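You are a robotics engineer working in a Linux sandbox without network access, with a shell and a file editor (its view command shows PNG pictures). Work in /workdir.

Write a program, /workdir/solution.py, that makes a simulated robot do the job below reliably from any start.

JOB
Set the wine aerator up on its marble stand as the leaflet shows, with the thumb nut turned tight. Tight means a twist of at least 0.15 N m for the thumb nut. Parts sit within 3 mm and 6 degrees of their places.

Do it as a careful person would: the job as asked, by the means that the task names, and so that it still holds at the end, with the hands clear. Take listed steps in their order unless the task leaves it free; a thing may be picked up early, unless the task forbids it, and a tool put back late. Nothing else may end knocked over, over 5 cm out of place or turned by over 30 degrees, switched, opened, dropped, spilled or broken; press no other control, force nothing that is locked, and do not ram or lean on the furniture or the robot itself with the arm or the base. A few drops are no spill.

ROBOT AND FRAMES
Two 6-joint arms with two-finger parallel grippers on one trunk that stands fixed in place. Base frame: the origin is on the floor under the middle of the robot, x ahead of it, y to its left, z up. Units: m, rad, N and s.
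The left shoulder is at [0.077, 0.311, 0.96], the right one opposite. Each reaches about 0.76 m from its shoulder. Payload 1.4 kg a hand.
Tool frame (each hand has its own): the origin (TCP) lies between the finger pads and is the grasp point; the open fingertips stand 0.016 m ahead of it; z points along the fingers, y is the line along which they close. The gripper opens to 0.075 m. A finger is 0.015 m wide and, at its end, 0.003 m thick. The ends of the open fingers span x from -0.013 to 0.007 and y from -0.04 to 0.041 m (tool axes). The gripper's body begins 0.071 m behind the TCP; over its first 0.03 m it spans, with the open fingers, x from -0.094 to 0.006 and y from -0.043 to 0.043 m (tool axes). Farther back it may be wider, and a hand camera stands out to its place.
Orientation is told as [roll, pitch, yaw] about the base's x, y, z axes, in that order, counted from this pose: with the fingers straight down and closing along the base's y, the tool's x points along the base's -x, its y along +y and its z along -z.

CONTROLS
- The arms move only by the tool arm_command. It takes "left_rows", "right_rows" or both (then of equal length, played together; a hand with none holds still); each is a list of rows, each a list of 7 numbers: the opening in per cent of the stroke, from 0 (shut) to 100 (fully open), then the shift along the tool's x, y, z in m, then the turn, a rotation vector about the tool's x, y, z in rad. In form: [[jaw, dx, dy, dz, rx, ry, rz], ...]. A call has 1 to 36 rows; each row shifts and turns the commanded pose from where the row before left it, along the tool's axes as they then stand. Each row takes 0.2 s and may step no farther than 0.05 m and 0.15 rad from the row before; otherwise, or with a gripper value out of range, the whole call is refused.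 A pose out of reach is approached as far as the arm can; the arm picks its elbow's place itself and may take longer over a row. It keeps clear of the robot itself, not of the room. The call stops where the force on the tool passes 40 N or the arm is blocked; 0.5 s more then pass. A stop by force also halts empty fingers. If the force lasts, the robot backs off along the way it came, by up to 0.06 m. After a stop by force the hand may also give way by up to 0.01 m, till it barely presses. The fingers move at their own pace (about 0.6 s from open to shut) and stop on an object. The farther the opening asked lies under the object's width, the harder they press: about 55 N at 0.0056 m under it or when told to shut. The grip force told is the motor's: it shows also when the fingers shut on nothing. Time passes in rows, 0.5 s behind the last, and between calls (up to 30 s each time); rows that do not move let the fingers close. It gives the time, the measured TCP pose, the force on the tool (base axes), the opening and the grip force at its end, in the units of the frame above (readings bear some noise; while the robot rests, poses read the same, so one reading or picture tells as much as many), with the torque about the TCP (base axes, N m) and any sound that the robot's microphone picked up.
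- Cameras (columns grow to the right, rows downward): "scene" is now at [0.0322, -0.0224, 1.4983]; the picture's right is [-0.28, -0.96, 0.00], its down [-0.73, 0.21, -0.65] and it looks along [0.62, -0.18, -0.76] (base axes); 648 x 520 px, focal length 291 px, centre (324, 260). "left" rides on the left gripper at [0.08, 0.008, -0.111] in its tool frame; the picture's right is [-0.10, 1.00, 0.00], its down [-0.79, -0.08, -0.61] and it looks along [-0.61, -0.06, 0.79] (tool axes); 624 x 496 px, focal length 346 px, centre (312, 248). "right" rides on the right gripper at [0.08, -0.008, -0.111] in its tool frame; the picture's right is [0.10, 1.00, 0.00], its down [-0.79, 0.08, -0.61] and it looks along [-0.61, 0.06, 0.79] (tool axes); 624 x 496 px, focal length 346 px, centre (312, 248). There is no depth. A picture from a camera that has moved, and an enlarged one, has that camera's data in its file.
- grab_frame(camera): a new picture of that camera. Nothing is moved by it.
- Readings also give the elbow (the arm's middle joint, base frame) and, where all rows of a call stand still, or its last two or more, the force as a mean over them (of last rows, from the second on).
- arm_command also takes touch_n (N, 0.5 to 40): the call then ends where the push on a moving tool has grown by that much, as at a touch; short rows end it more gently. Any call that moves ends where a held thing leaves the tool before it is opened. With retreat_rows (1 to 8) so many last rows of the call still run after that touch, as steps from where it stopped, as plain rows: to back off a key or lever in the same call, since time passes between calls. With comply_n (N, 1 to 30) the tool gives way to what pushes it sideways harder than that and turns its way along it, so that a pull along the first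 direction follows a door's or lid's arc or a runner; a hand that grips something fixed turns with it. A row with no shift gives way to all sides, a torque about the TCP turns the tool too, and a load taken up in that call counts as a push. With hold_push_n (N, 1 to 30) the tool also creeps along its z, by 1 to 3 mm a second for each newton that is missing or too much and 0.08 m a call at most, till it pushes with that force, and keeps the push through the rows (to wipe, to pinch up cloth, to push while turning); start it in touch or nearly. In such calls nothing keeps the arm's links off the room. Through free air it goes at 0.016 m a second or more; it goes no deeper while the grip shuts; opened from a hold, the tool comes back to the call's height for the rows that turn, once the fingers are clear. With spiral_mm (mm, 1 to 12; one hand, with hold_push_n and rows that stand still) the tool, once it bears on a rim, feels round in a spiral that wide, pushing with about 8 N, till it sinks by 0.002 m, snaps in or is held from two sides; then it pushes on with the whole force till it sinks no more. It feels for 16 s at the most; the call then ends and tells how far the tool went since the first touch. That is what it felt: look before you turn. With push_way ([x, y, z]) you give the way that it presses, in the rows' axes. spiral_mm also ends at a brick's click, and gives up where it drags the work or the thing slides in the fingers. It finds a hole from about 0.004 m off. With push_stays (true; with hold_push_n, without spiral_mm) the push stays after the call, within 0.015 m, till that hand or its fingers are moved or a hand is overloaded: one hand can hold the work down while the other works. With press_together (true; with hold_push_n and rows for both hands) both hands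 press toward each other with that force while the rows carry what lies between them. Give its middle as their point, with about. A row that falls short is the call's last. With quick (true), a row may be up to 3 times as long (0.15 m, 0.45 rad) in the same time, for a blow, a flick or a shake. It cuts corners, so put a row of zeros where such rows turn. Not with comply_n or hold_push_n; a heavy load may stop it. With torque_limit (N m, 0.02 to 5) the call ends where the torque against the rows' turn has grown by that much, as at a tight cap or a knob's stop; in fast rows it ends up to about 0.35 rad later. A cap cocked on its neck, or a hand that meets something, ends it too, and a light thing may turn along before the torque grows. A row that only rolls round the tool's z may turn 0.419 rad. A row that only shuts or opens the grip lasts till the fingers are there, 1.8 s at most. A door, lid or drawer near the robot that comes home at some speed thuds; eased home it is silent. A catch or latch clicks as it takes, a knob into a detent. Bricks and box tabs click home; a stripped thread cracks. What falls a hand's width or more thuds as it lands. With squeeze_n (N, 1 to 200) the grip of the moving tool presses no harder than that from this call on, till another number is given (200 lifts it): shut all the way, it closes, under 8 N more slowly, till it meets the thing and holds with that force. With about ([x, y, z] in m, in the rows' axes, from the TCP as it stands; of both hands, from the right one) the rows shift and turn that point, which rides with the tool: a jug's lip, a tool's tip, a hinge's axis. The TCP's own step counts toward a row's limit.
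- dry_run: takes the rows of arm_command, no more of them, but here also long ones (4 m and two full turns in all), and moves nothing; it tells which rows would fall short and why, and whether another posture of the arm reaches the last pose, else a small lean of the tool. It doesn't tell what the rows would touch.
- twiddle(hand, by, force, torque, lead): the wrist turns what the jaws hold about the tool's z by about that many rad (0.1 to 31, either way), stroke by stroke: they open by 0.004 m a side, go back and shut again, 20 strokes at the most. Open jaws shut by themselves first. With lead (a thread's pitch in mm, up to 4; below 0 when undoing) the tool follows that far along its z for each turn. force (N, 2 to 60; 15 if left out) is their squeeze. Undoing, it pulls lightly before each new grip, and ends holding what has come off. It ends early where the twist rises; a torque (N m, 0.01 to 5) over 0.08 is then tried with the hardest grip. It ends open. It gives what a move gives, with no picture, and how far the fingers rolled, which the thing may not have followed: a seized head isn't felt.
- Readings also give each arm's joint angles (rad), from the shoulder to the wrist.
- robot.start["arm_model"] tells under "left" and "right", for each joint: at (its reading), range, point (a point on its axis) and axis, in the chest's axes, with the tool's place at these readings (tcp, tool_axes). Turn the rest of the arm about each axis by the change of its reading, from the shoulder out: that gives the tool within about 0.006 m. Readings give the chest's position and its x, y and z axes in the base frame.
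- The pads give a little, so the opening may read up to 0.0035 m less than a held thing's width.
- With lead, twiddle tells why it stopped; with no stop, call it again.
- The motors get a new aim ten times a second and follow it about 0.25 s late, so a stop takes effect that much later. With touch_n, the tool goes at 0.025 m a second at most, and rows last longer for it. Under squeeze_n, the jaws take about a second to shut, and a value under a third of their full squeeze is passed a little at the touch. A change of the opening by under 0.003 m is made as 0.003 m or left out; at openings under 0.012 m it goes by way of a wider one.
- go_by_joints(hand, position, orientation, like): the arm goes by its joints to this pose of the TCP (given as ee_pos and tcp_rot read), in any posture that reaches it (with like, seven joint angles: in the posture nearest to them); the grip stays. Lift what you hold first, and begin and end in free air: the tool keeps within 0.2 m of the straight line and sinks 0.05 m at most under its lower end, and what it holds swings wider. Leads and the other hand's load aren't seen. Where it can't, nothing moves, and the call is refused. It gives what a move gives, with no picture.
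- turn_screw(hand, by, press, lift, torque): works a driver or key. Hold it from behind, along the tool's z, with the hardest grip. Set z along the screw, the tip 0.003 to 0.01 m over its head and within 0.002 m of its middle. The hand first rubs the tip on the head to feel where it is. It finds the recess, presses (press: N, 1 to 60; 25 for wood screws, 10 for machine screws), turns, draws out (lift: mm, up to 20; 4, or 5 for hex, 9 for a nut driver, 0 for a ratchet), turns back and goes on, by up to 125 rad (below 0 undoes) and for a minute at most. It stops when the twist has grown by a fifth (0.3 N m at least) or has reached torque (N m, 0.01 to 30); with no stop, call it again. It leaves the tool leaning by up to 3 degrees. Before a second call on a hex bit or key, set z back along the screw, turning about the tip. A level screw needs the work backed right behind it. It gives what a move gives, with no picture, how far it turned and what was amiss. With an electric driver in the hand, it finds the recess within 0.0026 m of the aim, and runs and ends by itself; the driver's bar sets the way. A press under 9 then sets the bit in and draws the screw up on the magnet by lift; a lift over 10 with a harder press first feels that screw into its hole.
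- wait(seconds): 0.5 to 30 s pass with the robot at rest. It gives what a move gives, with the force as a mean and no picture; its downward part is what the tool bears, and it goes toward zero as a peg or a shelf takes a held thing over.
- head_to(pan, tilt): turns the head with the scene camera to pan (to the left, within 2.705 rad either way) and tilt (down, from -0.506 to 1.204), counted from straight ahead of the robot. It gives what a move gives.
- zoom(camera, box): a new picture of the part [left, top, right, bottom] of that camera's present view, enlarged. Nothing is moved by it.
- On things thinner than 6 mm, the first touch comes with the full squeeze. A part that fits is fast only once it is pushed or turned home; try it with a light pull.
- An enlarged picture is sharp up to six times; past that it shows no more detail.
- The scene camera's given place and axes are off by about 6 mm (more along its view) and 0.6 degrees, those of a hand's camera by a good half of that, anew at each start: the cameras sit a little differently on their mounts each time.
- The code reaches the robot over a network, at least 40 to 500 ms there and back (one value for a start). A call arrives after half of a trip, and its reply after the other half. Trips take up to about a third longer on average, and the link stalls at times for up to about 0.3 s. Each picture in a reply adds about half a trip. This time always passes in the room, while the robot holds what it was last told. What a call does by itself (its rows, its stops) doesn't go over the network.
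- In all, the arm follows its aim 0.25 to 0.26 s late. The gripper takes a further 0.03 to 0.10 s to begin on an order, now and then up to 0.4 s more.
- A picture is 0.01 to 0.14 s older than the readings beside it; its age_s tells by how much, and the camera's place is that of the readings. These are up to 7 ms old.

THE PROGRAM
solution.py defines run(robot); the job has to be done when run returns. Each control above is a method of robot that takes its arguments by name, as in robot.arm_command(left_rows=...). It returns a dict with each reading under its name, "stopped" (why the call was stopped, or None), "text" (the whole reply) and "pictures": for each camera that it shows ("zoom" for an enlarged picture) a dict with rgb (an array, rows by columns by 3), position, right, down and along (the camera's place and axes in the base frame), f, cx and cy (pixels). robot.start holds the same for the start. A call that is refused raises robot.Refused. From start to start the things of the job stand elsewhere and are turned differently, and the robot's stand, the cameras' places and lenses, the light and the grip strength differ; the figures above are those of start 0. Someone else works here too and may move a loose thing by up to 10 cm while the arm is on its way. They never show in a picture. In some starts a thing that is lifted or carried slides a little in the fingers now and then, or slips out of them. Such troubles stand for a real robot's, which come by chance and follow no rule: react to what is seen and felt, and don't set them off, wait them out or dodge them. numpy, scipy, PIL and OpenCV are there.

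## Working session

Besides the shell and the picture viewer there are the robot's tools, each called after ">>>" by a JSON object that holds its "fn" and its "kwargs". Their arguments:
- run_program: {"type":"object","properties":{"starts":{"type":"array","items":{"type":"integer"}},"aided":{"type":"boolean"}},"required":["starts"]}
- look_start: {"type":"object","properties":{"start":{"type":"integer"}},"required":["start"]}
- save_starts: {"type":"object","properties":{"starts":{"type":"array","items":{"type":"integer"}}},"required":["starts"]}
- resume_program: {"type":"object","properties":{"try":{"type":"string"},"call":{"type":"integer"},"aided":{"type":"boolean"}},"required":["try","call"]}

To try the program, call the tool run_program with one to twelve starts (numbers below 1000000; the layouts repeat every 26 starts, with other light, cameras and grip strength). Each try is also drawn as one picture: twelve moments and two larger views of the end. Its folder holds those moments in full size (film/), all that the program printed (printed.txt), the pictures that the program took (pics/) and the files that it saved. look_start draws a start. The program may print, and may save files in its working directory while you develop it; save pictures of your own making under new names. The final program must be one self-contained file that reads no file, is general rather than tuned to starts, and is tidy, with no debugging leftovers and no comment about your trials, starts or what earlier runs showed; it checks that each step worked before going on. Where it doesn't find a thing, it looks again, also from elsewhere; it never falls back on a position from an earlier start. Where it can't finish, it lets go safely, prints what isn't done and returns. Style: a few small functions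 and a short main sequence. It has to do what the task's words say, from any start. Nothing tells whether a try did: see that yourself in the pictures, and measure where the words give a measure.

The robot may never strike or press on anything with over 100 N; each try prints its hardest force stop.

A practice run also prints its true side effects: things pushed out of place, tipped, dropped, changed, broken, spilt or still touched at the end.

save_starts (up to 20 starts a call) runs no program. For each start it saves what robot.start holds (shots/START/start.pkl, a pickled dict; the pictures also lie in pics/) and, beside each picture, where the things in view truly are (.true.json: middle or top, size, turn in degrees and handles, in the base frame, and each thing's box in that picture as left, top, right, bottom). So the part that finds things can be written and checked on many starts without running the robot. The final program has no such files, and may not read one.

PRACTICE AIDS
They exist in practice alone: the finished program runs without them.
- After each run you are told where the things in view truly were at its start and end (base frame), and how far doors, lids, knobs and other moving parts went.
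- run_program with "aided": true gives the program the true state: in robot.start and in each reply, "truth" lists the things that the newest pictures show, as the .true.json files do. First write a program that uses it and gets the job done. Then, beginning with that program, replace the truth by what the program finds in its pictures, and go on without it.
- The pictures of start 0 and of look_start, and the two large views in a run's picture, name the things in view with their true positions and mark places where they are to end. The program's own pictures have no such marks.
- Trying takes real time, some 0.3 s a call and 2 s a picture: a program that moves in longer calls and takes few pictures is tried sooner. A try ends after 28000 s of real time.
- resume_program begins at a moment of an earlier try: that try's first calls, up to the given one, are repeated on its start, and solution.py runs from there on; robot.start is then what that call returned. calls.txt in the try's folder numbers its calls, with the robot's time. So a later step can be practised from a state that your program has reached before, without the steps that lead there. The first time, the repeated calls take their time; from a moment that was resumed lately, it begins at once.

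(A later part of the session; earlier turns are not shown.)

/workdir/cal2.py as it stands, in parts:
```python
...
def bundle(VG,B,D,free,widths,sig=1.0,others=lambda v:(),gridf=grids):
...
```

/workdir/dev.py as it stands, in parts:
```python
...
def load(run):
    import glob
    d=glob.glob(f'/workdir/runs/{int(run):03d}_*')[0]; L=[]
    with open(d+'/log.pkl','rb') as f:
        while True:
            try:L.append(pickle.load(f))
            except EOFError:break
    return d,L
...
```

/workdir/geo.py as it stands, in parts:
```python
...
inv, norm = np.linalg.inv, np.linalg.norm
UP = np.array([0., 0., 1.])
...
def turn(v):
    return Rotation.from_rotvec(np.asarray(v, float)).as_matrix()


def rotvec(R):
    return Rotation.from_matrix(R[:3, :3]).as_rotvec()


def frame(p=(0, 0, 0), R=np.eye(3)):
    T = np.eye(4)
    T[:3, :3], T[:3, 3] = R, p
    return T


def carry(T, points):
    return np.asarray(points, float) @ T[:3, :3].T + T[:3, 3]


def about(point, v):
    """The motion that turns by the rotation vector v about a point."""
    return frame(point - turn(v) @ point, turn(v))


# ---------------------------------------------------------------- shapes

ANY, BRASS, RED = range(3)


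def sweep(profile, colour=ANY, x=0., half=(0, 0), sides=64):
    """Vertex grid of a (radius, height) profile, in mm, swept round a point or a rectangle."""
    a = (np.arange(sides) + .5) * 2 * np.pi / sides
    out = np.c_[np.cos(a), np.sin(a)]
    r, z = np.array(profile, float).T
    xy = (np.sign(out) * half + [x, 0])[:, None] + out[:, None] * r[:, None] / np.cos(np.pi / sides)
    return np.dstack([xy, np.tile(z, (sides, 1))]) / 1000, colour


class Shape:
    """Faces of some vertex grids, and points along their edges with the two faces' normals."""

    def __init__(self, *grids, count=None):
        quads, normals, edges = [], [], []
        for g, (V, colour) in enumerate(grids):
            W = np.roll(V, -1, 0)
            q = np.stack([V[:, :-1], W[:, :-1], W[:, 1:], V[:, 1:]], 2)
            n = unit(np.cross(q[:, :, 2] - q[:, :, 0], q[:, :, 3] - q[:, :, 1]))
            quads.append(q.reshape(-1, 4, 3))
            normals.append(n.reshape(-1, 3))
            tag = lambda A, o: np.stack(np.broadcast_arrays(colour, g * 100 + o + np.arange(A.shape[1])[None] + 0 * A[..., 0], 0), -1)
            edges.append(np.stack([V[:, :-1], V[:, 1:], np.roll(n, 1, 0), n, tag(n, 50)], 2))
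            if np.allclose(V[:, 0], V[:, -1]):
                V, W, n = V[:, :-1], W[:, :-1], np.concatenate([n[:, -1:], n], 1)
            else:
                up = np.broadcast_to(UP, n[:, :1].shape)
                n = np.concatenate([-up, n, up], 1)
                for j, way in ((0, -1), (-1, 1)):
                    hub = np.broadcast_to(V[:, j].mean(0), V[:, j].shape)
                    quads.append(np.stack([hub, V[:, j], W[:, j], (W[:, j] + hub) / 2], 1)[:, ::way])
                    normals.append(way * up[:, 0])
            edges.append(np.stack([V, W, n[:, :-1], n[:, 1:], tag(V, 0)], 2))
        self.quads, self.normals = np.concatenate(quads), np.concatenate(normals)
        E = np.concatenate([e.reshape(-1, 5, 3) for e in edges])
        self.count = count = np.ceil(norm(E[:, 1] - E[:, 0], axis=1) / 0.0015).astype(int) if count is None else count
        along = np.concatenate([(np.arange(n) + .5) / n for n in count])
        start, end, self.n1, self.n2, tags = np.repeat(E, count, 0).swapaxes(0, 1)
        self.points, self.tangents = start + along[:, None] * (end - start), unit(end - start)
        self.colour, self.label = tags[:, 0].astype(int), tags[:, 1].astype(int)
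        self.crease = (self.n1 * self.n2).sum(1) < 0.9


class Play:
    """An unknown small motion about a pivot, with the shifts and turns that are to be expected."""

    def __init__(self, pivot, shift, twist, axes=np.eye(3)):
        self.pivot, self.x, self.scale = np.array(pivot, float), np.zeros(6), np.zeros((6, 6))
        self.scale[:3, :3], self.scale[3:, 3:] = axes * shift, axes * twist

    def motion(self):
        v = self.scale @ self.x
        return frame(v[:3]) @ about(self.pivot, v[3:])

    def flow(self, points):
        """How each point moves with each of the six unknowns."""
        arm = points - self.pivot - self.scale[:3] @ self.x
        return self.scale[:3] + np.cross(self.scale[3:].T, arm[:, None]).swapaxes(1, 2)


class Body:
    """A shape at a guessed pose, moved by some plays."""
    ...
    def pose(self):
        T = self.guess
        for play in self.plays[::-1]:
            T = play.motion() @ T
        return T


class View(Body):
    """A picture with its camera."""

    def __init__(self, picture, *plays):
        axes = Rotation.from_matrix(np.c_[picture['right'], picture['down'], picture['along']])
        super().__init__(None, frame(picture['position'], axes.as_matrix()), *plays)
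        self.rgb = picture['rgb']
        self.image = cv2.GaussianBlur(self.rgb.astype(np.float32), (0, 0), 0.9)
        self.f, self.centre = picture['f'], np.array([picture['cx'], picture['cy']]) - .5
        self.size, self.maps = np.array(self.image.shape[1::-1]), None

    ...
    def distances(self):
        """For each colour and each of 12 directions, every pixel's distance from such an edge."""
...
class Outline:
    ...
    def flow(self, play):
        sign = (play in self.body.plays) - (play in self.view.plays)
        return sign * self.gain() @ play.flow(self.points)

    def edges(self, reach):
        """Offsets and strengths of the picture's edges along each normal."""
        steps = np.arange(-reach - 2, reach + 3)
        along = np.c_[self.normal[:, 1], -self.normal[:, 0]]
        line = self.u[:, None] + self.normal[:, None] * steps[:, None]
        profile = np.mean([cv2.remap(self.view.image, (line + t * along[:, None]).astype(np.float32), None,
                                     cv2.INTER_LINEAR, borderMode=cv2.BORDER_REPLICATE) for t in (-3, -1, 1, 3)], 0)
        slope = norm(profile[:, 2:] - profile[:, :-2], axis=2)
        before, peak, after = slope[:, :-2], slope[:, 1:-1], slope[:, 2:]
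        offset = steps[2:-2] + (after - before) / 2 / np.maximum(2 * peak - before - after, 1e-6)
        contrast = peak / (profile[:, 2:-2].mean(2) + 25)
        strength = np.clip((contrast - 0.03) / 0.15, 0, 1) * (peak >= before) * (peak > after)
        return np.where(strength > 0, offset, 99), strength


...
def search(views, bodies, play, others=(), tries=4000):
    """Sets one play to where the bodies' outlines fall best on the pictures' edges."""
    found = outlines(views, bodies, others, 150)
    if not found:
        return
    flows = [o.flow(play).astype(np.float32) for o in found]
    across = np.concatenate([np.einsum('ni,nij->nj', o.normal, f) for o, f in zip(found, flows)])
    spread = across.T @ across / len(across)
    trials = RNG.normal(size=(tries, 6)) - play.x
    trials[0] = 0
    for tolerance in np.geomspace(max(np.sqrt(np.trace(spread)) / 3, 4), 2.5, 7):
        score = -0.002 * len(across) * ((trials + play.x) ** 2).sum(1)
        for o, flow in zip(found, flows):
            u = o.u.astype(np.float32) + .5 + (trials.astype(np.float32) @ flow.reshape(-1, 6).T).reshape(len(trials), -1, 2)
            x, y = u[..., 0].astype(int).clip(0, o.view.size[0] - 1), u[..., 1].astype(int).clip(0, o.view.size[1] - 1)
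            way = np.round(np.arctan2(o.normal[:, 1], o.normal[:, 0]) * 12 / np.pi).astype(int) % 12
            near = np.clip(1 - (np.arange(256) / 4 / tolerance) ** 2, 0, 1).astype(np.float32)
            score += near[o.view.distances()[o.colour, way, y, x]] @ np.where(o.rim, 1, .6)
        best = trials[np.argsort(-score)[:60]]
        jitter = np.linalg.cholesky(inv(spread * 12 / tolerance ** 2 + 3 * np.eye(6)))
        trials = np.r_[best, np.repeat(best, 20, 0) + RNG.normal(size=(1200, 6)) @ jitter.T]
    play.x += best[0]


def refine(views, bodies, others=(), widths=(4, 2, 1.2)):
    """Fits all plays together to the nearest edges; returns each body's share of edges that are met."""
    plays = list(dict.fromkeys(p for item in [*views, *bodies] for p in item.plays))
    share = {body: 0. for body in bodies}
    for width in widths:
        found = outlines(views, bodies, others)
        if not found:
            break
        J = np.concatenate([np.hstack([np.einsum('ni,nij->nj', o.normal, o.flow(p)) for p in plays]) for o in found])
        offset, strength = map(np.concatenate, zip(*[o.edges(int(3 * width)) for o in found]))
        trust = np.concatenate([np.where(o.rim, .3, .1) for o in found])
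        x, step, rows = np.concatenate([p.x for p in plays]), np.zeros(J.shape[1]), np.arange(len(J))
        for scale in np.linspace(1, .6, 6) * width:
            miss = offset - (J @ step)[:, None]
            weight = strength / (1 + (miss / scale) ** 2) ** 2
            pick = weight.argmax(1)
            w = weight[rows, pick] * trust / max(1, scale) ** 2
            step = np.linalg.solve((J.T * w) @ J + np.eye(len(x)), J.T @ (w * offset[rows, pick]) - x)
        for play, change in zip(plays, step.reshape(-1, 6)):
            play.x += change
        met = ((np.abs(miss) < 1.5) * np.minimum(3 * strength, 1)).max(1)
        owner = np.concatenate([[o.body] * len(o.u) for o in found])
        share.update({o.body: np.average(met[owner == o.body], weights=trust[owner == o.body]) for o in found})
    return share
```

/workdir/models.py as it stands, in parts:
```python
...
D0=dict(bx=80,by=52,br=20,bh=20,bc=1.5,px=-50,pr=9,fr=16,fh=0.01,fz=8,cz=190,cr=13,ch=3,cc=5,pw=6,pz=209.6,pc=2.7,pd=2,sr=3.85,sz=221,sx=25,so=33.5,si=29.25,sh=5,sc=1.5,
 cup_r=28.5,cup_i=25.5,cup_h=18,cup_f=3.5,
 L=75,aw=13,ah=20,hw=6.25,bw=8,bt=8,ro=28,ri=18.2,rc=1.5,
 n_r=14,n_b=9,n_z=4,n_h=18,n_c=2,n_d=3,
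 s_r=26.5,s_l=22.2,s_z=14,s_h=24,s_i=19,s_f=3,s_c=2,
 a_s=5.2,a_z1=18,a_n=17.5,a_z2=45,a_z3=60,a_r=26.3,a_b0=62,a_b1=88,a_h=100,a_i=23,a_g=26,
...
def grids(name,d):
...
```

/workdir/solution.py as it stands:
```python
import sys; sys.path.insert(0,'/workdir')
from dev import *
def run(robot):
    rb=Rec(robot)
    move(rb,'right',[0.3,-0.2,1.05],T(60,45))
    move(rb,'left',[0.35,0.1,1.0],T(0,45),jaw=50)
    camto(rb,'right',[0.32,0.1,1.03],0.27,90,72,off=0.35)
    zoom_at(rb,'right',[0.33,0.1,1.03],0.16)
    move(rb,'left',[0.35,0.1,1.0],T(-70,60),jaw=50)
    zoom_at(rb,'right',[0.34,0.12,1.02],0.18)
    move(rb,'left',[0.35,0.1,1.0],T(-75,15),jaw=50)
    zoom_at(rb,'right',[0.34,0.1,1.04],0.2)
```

```bash
cd /workdir
python3 - <<'EOF'
s=open('/workdir/geo.py').read()
s=s.replace('''def frame(p=(0, 0, 0), R=np.eye(3)):
    T = np.eye(4)
    T[:3, :3], T[:3, 3] = R, p
    return T


def carry(T, points):
    return np.asarray(points, float) @ T[:3, :3].T + T[:3, 3]


def about(point, v):
    """The motion that turns by the rotation vector v about a point."""
    return frame(point - turn(v) @ point, turn(v))
''','''def frame(p=(0, 0, 0), R=np.eye(3)):
    """Pose matrices from positions and rotations, one or many."""
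    T = np.zeros(np.broadcast_shapes(np.shape(p)[:-1], np.shape(R)[:-2]) + (4, 4))
    T[..., :3, :3], T[..., :3, 3], T[..., 3, 3] = R, p, 1
    return T


def carry(T, points):
    """Points moved by one pose, or by each of many."""
    shift = T[..., :3, 3] if np.ndim(points) == 1 else T[..., None, :3, 3]
    return np.asarray(points, float) @ T[..., :3, :3].swapaxes(-1, -2) + shift


def about(point, v):
    """The motion that turns by the rotation vector v about a point."""
    return frame(point - turn(v) @ point, turn(v))


def spin(angles):
    return frame(R=turn(np.multiply.outer(angles, UP)))


def offset(A, B):
    """The shift and the turn, in the base's axes, that lead from pose A to pose B."""
    return np.r_[B[:3, 3] - A[:3, 3], rotvec(B @ inv(A))]


def moved(T, v):
    return frame(T[:3, 3] + v[:3], turn(v[3:]) @ T[:3, :3])


def heading(T, axis=0):
    return np.arctan2(T[1, axis], T[0, axis])
''')
s=s.replace("    return Rotation.from_matrix(R[:3, :3]).as_rotvec()","    return Rotation.from_matrix(R[..., :3, :3]).as_rotvec()")
s=s.replace('''    return np.dstack([xy, np.tile(z, (sides, 1))]) / 1000, colour
''','''    wide = np.maximum(r[:-1], r[1:])
    blocks = [(x, *(np.add(half, w) if sides == 4 else half), w * (sides > 4), low, high)
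              for w, low, high in zip(wide, z, z[1:]) if high > low]
    return np.dstack([xy, np.tile(z, (sides, 1))]) / 1000, colour, np.reshape(blocks, (-1, 6)) / 1000
''')
s=s.replace("for g, (V, colour) in enumerate(grids):","for g, (V, colour, _) in enumerate(grids):")
s=s.replace('''        self.crease = (self.n1 * self.n2).sum(1) < 0.9
''','''        self.crease = (self.n1 * self.n2).sum(1) < 0.9
        self.blocks = np.concatenate([blocks for *_, blocks in grids])
        self.hull = np.concatenate([V[::1 + len(V) // 9].reshape(-1, 3) for V, *_ in grids])
        self.middle = (self.points.min(0) + self.points.max(0)) / 2
        self.span = norm(np.ptp(self.points, axis=0))

    def distance(self, points):
        """How far points lie outside the blocks that enclose the shape."""
        x, y, z = np.moveaxis(points.astype(np.float32), -1, 0)
        least = np.inf
        for middle, half_x, half_y, radius, low, high in self.blocks.tolist():
            flat = np.hypot((abs(x - middle) - half_x).clip(0), (abs(y) - half_y).clip(0)) - radius
            least = np.minimum(least, flat.clip(0) ** 2 + np.maximum(low - z, z - high).clip(0) ** 2)
        return np.sqrt(least)
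''')
s=s.replace('''    def __init__(self, picture, *plays):
        axes = Rotation.from_matrix(np.c_[picture['right'], picture['down'], picture['along']])
        super().__init__(None, frame(picture['position'], axes.as_matrix()), *plays)
''','''    def __init__(self, picture, *plays):
        super().__init__(None, camera_pose(picture), *plays)
''')
s=s.replace('''class View(Body):''','''def camera_pose(picture):
    axes = Rotation.from_matrix(np.c_[picture['right'], picture['down'], picture['along']])
    return frame(picture['position'], axes.as_matrix())


class View(Body):''')
s=s.replace('''            step = np.linalg.solve((J.T * w) @ J + np.eye(len(x)), J.T @ (w * offset[rows, pick]) - x)
        for play, change in zip(plays, step.reshape(-1, 6)):
            play.x += change
''','''            doubt = inv((J.T * w) @ J + np.eye(len(x)))
            step = doubt @ (J.T @ (w * offset[rows, pick]) - x)
        for play, k in zip(plays, range(0, len(x), 6)):
            play.x, play.doubt = play.x + step[k:k + 6], doubt[k:k + 6, k:k + 6]
''')
s=s.replace('''        self.scale[:3, :3], self.scale[3:, 3:] = axes * shift, axes * twist
''','''        self.scale[:3, :3], self.scale[3:, 3:] = axes * shift, axes * twist
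        self.doubt = np.eye(6)
''')
import re
s=s.replace("offset = steps[2:-2]","place = steps[2:-2]").replace("np.where(strength > 0, offset, 99)","np.where(strength > 0, place, 99)")
s=s.replace("offset, strength = map","place, strength = map").replace("miss = offset - (J","miss = place - (J").replace("w * offset[rows, pick]","w * place[rows, pick]")
s=s.replace('''            u = o.u.astype(np.float32) + .5 + (trials.astype(np.float32) @ flow.reshape(-1, 6).T).reshape(len(trials), -1, 2)
            x, y = u[..., 0].astype(int).clip(0, o.view.size[0] - 1), u[..., 1].astype(int).clip(0, o.view.size[1] - 1)
            way = np.round(np.arctan2(o.normal[:, 1], o.normal[:, 0]) * 12 / np.pi).astype(int) % 12
            near = np.clip(1 - (np.arange(256) / 4 / tolerance) ** 2, 0, 1).astype(np.float32)
            score += near[o.view.distances()[o.colour, way, y, x]] @ np.where(o.rim, 1, .6)
''','''            shifts = trials.astype(np.float32) @ flow.reshape(-1, 6).T
            score += o.score(o.u.astype(np.float32) + shifts.reshape(len(trials), -1, 2), tolerance)
''')
s=s.replace('''    def edges(self, reach):''','''    def score(self, u, tolerance):
        """How well the outline, drawn at each of many sets of pixels, meets edges of its colours and directions."""
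        x, y = ((u[..., k] + .5).astype(np.int32).clip(0, self.view.size[k] - 1) for k in (0, 1))
        way = np.round(np.arctan2(self.normal[:, 1], self.normal[:, 0]) * 12 / np.pi).astype(int) % 12
        near = np.clip(1 - (np.arange(256) / 4 / tolerance) ** 2, 0, 1).astype(np.float32)
        return near[self.view.distances()[self.colour, way, y, x]] @ np.where(self.rim, 1, .6)

    def edges(self, reach):''')
open('/workdir/geo.py','w').write(s)
EOF
cat > cal5.py <<'EOF'
from cal2 import *
import models
Dd,G,poses=pickle.load(open('tmp/cal2.pkl','rb'))
D=dict(D0);D.update(bX=250,bY=100,bT=9,h_r=23.5,h_i=19.5,h_x=130)
def gf(n,d):
    if n=='board': return [sweep([(0,-d['bT']),(0,0)],ANY,0,(d['bX'],d['bY']),4)]
    return grids(n,d)
poses['board']=frame([0.468,0,0.769],turn([0,0,-np.pi/2]));poses['holder']=frame([0.423,-0.13,0.769])
B={n:Body(Shape(*gf(n,D)),poses[n],*([] if n=='stand' else [Play(poses[n][:3,3],[.001,.001,.0003],[0,0,0.01*(n in('arm','board'))])])) for n in poses}
for g,pl in G: pl.doubt=np.eye(6)
V=[View(c,pl) for g,pl in G for c in g]
D=bundle(V,B,D,['bX','bY','bT','h_r','h_i','h_h','bh','bc','by','bx','br','sh','s_l','s_c','a_r','a_g','cup_r','cup_h','n_r','aw','ro'],(3,3,2,1.5,1,1),gridf=gf)
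print(carry(inv(B['board'].pose),B['holder'].pose[:3,3]),B['board'].pose[:3,3],carry(inv(B['board'].pose),B['stand'].pose[:3,3]))
EOF
python3 cal5.py
```

```text
3 53223 0.727
3 55411 0.73
2 55394 0.736
1.5 55404 0.736
1 55390 0.737
1 55390 0.738
bX=250.19(0.08), bY=99.92(0.05), bT=8.51(0.06), h_r=21.27(0.10), h_i=20.04(0.11), h_h=63.01(0.17), bh=19.26(0.07), bc=0.90(0.08), by=51.67(0.05), bx=79.91(0.05), br=20.55(0.21), sh=5.94(0.05), s_l=22.04(0.10), s_c=2.99(0.15), a_r=26.25(0.05), a_g=26.02(0.04), cup_r=28.57(0.02), cup_h=17.58(0.08), n_r=13.94(0.03), aw=13.06(0.02), ro=28.03(0.03)
[ 0.1322 -0.0449  0.0003] [ 0.4679 -0.0001  0.7685] [0.0049 0.0401 0.001 ]
```

```bash
cd /workdir; ls -la; cat geo.py
```

```text
total 96
drwxr-xr-x  8 agent agent  4096 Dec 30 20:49 .
drwxr-xr-x 22 root  root   4096 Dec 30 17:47 ..
drwxr-xr-x  2 agent agent  4096 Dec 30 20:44 __pycache__
-rw-r--r--  1 agent agent  1122 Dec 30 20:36 cal1.py
-rw-r--r--  1 agent agent  3248 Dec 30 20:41 cal2.py
-rw-r--r--  1 agent agent  2948 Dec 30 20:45 cal3.py
-rw-r--r--  1 agent agent  1358 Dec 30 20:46 cal4.py
-rw-r--r--  1 agent agent   885 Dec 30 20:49 cal5.py
-rw-r--r--  1 agent agent  4067 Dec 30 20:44 dev.py
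-rw-r--r--  1 agent agent 15131 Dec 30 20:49 geo.py
-rw-r--r--  1 agent agent  1738 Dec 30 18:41 kin.py
-rw-r--r--  1 agent agent  2551 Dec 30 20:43 models.py
-rw-r--r--  1 agent agent   750 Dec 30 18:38 mont.py
drwxr-xr-x  2 agent agent  4096 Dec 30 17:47 pics
drwxr-xr-x  8 agent agent  4096 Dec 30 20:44 runs
drwxr-xr-x 15 agent agent  4096 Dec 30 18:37 shots
-rw-r--r--  1 agent agent   487 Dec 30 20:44 solution.py
drwxr-xr-x  3 agent agent  4096 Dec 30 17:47 start0
drwxr-xr-x  2 agent agent  4096 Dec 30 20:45 tmp
-rw-r--r--  1 agent agent   445 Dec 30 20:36 viz.py
import cv2
import numpy as np
from scipy.spatial.transform import Rotation

inv, norm = np.linalg.inv, np.linalg.norm
UP = np.array([0., 0., 1.])
RNG = np.random.default_rng(0)


def unit(v):
    return v / (norm(v, axis=-1, keepdims=True) + 1e-12)


def turn(v):
    return Rotation.from_rotvec(np.asarray(v, float)).as_matrix()


def rotvec(R):
    return Rotation.from_matrix(R[..., :3, :3]).as_rotvec()


def frame(p=(0, 0, 0), R=np.eye(3)):
    """Pose matrices from positions and rotations, one or many."""
    T = np.zeros(np.broadcast_shapes(np.shape(p)[:-1], np.shape(R)[:-2]) + (4, 4))
    T[..., :3, :3], T[..., :3, 3], T[..., 3, 3] = R, p, 1
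    return T


def carry(T, points):
    """Points moved by one pose, or by each of many."""
    shift = T[..., :3, 3] if np.ndim(points) == 1 else T[..., None, :3, 3]
    return np.asarray(points, float) @ T[..., :3, :3].swapaxes(-1, -2) + shift


def about(point, v):
    """The motion that turns by the rotation vector v about a point."""
    return frame(point - turn(v) @ point, turn(v))


def spin(angles):
    return frame(R=turn(np.multiply.outer(angles, UP)))


def offset(A, B):
    """The shift and the turn, in the base's axes, that lead from pose A to pose B."""
    return np.r_[B[:3, 3] - A[:3, 3], rotvec(B @ inv(A))]


def moved(T, v):
    return frame(T[:3, 3] + v[:3], turn(v[3:]) @ T[:3, :3])


def heading(T, axis=0):
    return np.arctan2(T[1, axis], T[0, axis])


# ---------------------------------------------------------------- shapes

ANY, BRASS, RED = range(3)


def sweep(profile, colour=ANY, x=0., half=(0, 0), sides=64):
    """Vertex grid of a (radius, height) profile, in mm, swept round a point or a rectangle."""
    a = (np.arange(sides) + .5) * 2 * np.pi / sides
    out = np.c_[np.cos(a), np.sin(a)]
    r, z = np.array(profile, float).T
    xy = (np.sign(out) * half + [x, 0])[:, None] + out[:, None] * r[:, None] / np.cos(np.pi / sides)
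    wide = np.maximum(r[:-1], r[1:])
    blocks = [(x, *(np.add(half, w) if sides == 4 else half), w * (sides > 4), low, high)
              for w, low, high in zip(wide, z, z[1:]) if high > low]
    return np.dstack([xy, np.tile(z, (sides, 1))]) / 1000, colour, np.reshape(blocks, (-1, 6)) / 1000


class Shape:
    """Faces of some vertex grids, and points along their edges with the two faces' normals."""

    def __init__(self, *grids, count=None):
        quads, normals, edges = [], [], []
        for g, (V, colour, _) in enumerate(grids):
            W = np.roll(V, -1, 0)
            q = np.stack([V[:, :-1], W[:, :-1], W[:, 1:], V[:, 1:]], 2)
            n = unit(np.cross(q[:, :, 2] - q[:, :, 0], q[:, :, 3] - q[:, :, 1]))
            quads.append(q.reshape(-1, 4, 3))
            normals.append(n.reshape(-1, 3))
            tag = lambda A, o: np.stack(np.broadcast_arrays(colour, g * 100 + o + np.arange(A.shape[1])[None] + 0 * A[..., 0], 0), -1)
            edges.append(np.stack([V[:, :-1], V[:, 1:], np.roll(n, 1, 0), n, tag(n, 50)], 2))
            if np.allclose(V[:, 0], V[:, -1]):
                V, W, n = V[:, :-1], W[:, :-1], np.concatenate([n[:, -1:], n], 1)
            else:
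                up = np.broadcast_to(UP, n[:, :1].shape)
                n = np.concatenate([-up, n, up], 1)
                for j, way in ((0, -1), (-1, 1)):
                    hub = np.broadcast_to(V[:, j].mean(0), V[:, j].shape)
                    quads.append(np.stack([hub, V[:, j], W[:, j], (W[:, j] + hub) / 2], 1)[:, ::way])
                    normals.append(way * up[:, 0])
            edges.append(np.stack([V, W, n[:, :-1], n[:, 1:], tag(V, 0)], 2))
        self.quads, self.normals = np.concatenate(quads), np.concatenate(normals)
        E = np.concatenate([e.reshape(-1, 5, 3) for e in edges])
        self.count = count = np.ceil(norm(E[:, 1] - E[:, 0], axis=1) / 0.0015).astype(int) if count is None else count
        along = np.concatenate([(np.arange(n) + .5) / n for n in count])
        start, end, self.n1, self.n2, tags = np.repeat(E, count, 0).swapaxes(0, 1)
        self.points, self.tangents = start + along[:, None] * (end - start), unit(end - start)
        self.colour, self.label = tags[:, 0].astype(int), tags[:, 1].astype(int)
        self.crease = (self.n1 * self.n2).sum(1) < 0.9
        self.blocks = np.concatenate([blocks for *_, blocks in grids])
        self.hull = np.concatenate([V[::1 + len(V) // 9].reshape(-1, 3) for V, *_ in grids])
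        self.middle = (self.points.min(0) + self.points.max(0)) / 2
        self.span = norm(np.ptp(self.points, axis=0))

    def distance(self, points):
        """How far points lie outside the blocks that enclose the shape."""
        x, y, z = np.moveaxis(points.astype(np.float32), -1, 0)
        least = np.inf
        for middle, half_x, half_y, radius, low, high in self.blocks.tolist():
            flat = np.hypot((abs(x - middle) - half_x).clip(0), (abs(y) - half_y).clip(0)) - radius
            least = np.minimum(least, flat.clip(0) ** 2 + np.maximum(low - z, z - high).clip(0) ** 2)
        return np.sqrt(least)


class Play:
    """An unknown small motion about a pivot, with the shifts and turns that are to be expected."""

    def __init__(self, pivot, shift, twist, axes=np.eye(3)):
        self.pivot, self.x, self.scale = np.array(pivot, float), np.zeros(6), np.zeros((6, 6))
        self.scale[:3, :3], self.scale[3:, 3:] = axes * shift, axes * twist
        self.doubt = np.eye(6)

    def motion(self):
        v = self.scale @ self.x
        return frame(v[:3]) @ about(self.pivot, v[3:])

    def flow(self, points):
        """How each point moves with each of the six unknowns."""
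        arm = points - self.pivot - self.scale[:3] @ self.x
        return self.scale[:3] + np.cross(self.scale[3:].T, arm[:, None]).swapaxes(1, 2)


class Body:
    """A shape at a guessed pose, moved by some plays."""

    def __init__(self, shape, guess, *plays):
        self.shape, self.guess, self.plays = shape, guess, list(plays)

    @property
    def pose(self):
        T = self.guess
        for play in self.plays[::-1]:
            T = play.motion() @ T
        return T


def camera_pose(picture):
    axes = Rotation.from_matrix(np.c_[picture['right'], picture['down'], picture['along']])
    return frame(picture['position'], axes.as_matrix())


class View(Body):
    """A picture with its camera."""

    def __init__(self, picture, *plays):
        super().__init__(None, camera_pose(picture), *plays)
        self.rgb = picture['rgb']
        self.image = cv2.GaussianBlur(self.rgb.astype(np.float32), (0, 0), 0.9)
        self.f, self.centre = picture['f'], np.array([picture['cx'], picture['cy']]) - .5
        self.size, self.maps = np.array(self.image.shape[1::-1]), None

    def project(self, points):
        local = carry(inv(self.pose), points)
        return self.centre + self.f * local[..., :2] / np.maximum(local[..., 2:], 1e-3)

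    def colours(self):
        r, g, b = np.moveaxis(self.image + 4, 2, 0)
        return [r > 0, (r > 1.45 * b) & (g > 1.2 * b) & (r > g), (r > 1.5 * g) & (b > .95 * g)]

    def distances(self):
        """For each colour and each of 12 directions, every pixel's distance from such an edge."""
        if self.maps is None:
            light = cv2.blur(self.image.mean(2), (7, 7))[..., None] + 25
            dx, dy = (cv2.Sobel(self.image, -1, *d) / light for d in ((1, 0), (0, 1)))
            edge = cv2.Canny((dx * 1000).astype(np.int16), (dy * 1000).astype(np.int16), 80, 160, L2gradient=True) > 0
            xx, yy, xy = (cv2.GaussianBlur(v.sum(2), (0, 0), 1.2) for v in (dx * dx, dy * dy, dx * dy))
            way = np.arctan2(2 * xy, xx - yy) * 6 / np.pi
            masks = [edge & (cv2.dilate(m.astype(np.uint8), np.ones((5, 5))) > 0) for m in self.colours()]
            fits = [np.abs((way - k + 6) % 12 - 6) < 1.0 for k in range(12)]
            self.maps = np.array([[cv2.distanceTransform((~(m & f)).astype(np.uint8), cv2.DIST_L2, 3).clip(0, 60) * 4
                                   for f in fits] for m in masks]).astype(np.uint8)
        return self.maps


def hidden(view, points, bodies):
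    """Which points lie behind a face of the bodies."""
    to_camera = inv(view.pose)
    points = carry(to_camera, points)
    u, out = (points[:, :2] / points[:, 2:]).astype(np.float32), np.zeros(len(points), bool)
    for body in bodies:
        T = to_camera @ body.pose
        q, n = carry(T, body.shape.quads), body.shape.normals @ T[:3, :3].T
        keep = ((q[:, 0] * n).sum(1) < 0) & (q[:, :, 2].min(1) > 0.01)
        if not keep.any():
            continue
        q, n = q[keep], n[keep]
        w = (q[..., :2] / q[..., 2:]).astype(np.float32)
        low, high = w.min(1), w.max(1)
        near = np.flatnonzero(((u >= low.min(0)) & (u <= high.max(0))).all(1) & ~out)
        x, y = u[near, :1], u[near, 1:]
        i, j = np.nonzero((x >= low[:, 0]) & (x <= high[:, 0]) & (y >= low[:, 1]) & (y <= high[:, 1]))
        i = near[i]
        side, to = np.roll(w, -1, 1)[j] - w[j], u[i, None] - w[j]
        inside = (side[..., 0] * to[..., 1] - side[..., 1] * to[..., 0] <= 1e-12).all(1)
        out[i[inside & (((points[i] - q[j, 0]) * n[j]).sum(1) < -5e-5)]] = True
    return out


class Outline:
    """The edge points of a body that a view should show, their pixels and the normals there."""

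    def __init__(self, view, body, scene, most=500):
        shape, T = body.shape, body.pose
        sight = carry(inv(T), view.pose[:3, 3]) - shape.points
        a, b = (sight * shape.n1).sum(1) > 0, (sight * shape.n2).sum(1) > 0
        k = np.flatnonzero((a != b) | (a & shape.crease))
        points = carry(T, shape.points[k])
        u, depth = view.project(points), carry(inv(view.pose), points)[:, 2]
        seen = np.flatnonzero((depth > 0.03) & ((u > 4) & (u < view.size - 5)).all(1))
        seen = seen[::1 + len(seen) // (2 * most)]
        seen = seen[~hidden(view, points[seen], {body, *scene})]
        self.view, self.body, self.index = view, body, k[seen]
        self.points, self.u, self.depth = points[seen], u[seen], depth[seen]
        self.colour, self.rim = shape.colour[self.index], (a != b)[self.index]
        along = unit(view.project(self.points + 1e-4 * shape.tangents[self.index] @ T[:3, :3].T) - self.u)
        self.normal = np.c_[-along[:, 1], along[:, 0]]

    def gain(self):
        """Pixels per metre that a point moves along the base's axes."""
        R, ray = self.view.pose[:3, :3], (self.u - self.view.centre) / self.view.f
        return (R.T[:2] - ray[:, :, None] * R.T[2]) * (self.view.f / self.depth)[:, None, None]

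    def flow(self, play):
        sign = (play in self.body.plays) - (play in self.view.plays)
        return sign * self.gain() @ play.flow(self.points)

    def score(self, u, tolerance):
        """How well the outline, drawn at each of many sets of pixels, meets edges of its colours and directions."""
        x, y = ((u[..., k] + .5).astype(np.int32).clip(0, self.view.size[k] - 1) for k in (0, 1))
        way = np.round(np.arctan2(self.normal[:, 1], self.normal[:, 0]) * 12 / np.pi).astype(int) % 12
        near = np.clip(1 - (np.arange(256) / 4 / tolerance) ** 2, 0, 1).astype(np.float32)
        return near[self.view.distances()[self.colour, way, y, x]] @ np.where(self.rim, 1, .6)

    def edges(self, reach):
        """Offsets and strengths of the picture's edges along each normal."""
        steps = np.arange(-reach - 2, reach + 3)
        along = np.c_[self.normal[:, 1], -self.normal[:, 0]]
        line = self.u[:, None] + self.normal[:, None] * steps[:, None]
        profile = np.mean([cv2.remap(self.view.image, (line + t * along[:, None]).astype(np.float32), None,
                                     cv2.INTER_LINEAR, borderMode=cv2.BORDER_REPLICATE) for t in (-3, -1, 1, 3)], 0)
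        slope = norm(profile[:, 2:] - profile[:, :-2], axis=2)
        before, peak, after = slope[:, :-2], slope[:, 1:-1], slope[:, 2:]
        place = steps[2:-2] + (after - before) / 2 / np.maximum(2 * peak - before - after, 1e-6)
        contrast = peak / (profile[:, 2:-2].mean(2) + 25)
        strength = np.clip((contrast - 0.03) / 0.15, 0, 1) * (peak >= before) * (peak > after)
        return np.where(strength > 0, place, 99), strength


def outlines(views, bodies, others=(), most=500):
    found = [Outline(view, body, [*bodies, *others], most) for view in views for body in bodies]
    return [o for o in found if len(o.u) > 5]


def search(views, bodies, play, others=(), tries=4000):
    """Sets one play to where the bodies' outlines fall best on the pictures' edges."""
    found = outlines(views, bodies, others, 150)
    if not found:
        return
    flows = [o.flow(play).astype(np.float32) for o in found]
    across = np.concatenate([np.einsum('ni,nij->nj', o.normal, f) for o, f in zip(found, flows)])
    spread = across.T @ across / len(across)
    trials = RNG.normal(size=(tries, 6)) - play.x
    trials[0] = 0
    for tolerance in np.geomspace(max(np.sqrt(np.trace(spread)) / 3, 4), 2.5, 7):
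        score = -0.002 * len(across) * ((trials + play.x) ** 2).sum(1)
        for o, flow in zip(found, flows):
            shifts = trials.astype(np.float32) @ flow.reshape(-1, 6).T
            score += o.score(o.u.astype(np.float32) + shifts.reshape(len(trials), -1, 2), tolerance)
        best = trials[np.argsort(-score)[:60]]
        jitter = np.linalg.cholesky(inv(spread * 12 / tolerance ** 2 + 3 * np.eye(6)))
        trials = np.r_[best, np.repeat(best, 20, 0) + RNG.normal(size=(1200, 6)) @ jitter.T]
    play.x += best[0]


def refine(views, bodies, others=(), widths=(4, 2, 1.2)):
    """Fits all plays together to the nearest edges; returns each body's share of edges that are met."""
    plays = list(dict.fromkeys(p for item in [*views, *bodies] for p in item.plays))
    share = {body: 0. for body in bodies}
    for width in widths:
        found = outlines(views, bodies, others)
        if not found:
            break
        J = np.concatenate([np.hstack([np.einsum('ni,nij->nj', o.normal, o.flow(p)) for p in plays]) for o in found])
        place, strength = map(np.concatenate, zip(*[o.edges(int(3 * width)) for o in found]))
        trust = np.concatenate([np.where(o.rim, .3, .1) for o in found])
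        x, step, rows = np.concatenate([p.x for p in plays]), np.zeros(J.shape[1]), np.arange(len(J))
        for scale in np.linspace(1, .6, 6) * width:
            miss = place - (J @ step)[:, None]
            weight = strength / (1 + (miss / scale) ** 2) ** 2
            pick = weight.argmax(1)
            w = weight[rows, pick] * trust / max(1, scale) ** 2
            doubt = inv((J.T * w) @ J + np.eye(len(x)))
            step = doubt @ (J.T @ (w * place[rows, pick]) - x)
        for play, k in zip(plays, range(0, len(x), 6)):
            play.x, play.doubt = play.x + step[k:k + 6], doubt[k:k + 6, k:k + 6]
        met = ((np.abs(miss) < 1.5) * np.minimum(3 * strength, 1)).max(1)
        owner = np.concatenate([[o.body] * len(o.u) for o in found])
        share.update({o.body: np.average(met[owner == o.body], weights=trust[owner == o.body]) for o in found})
    return share
```

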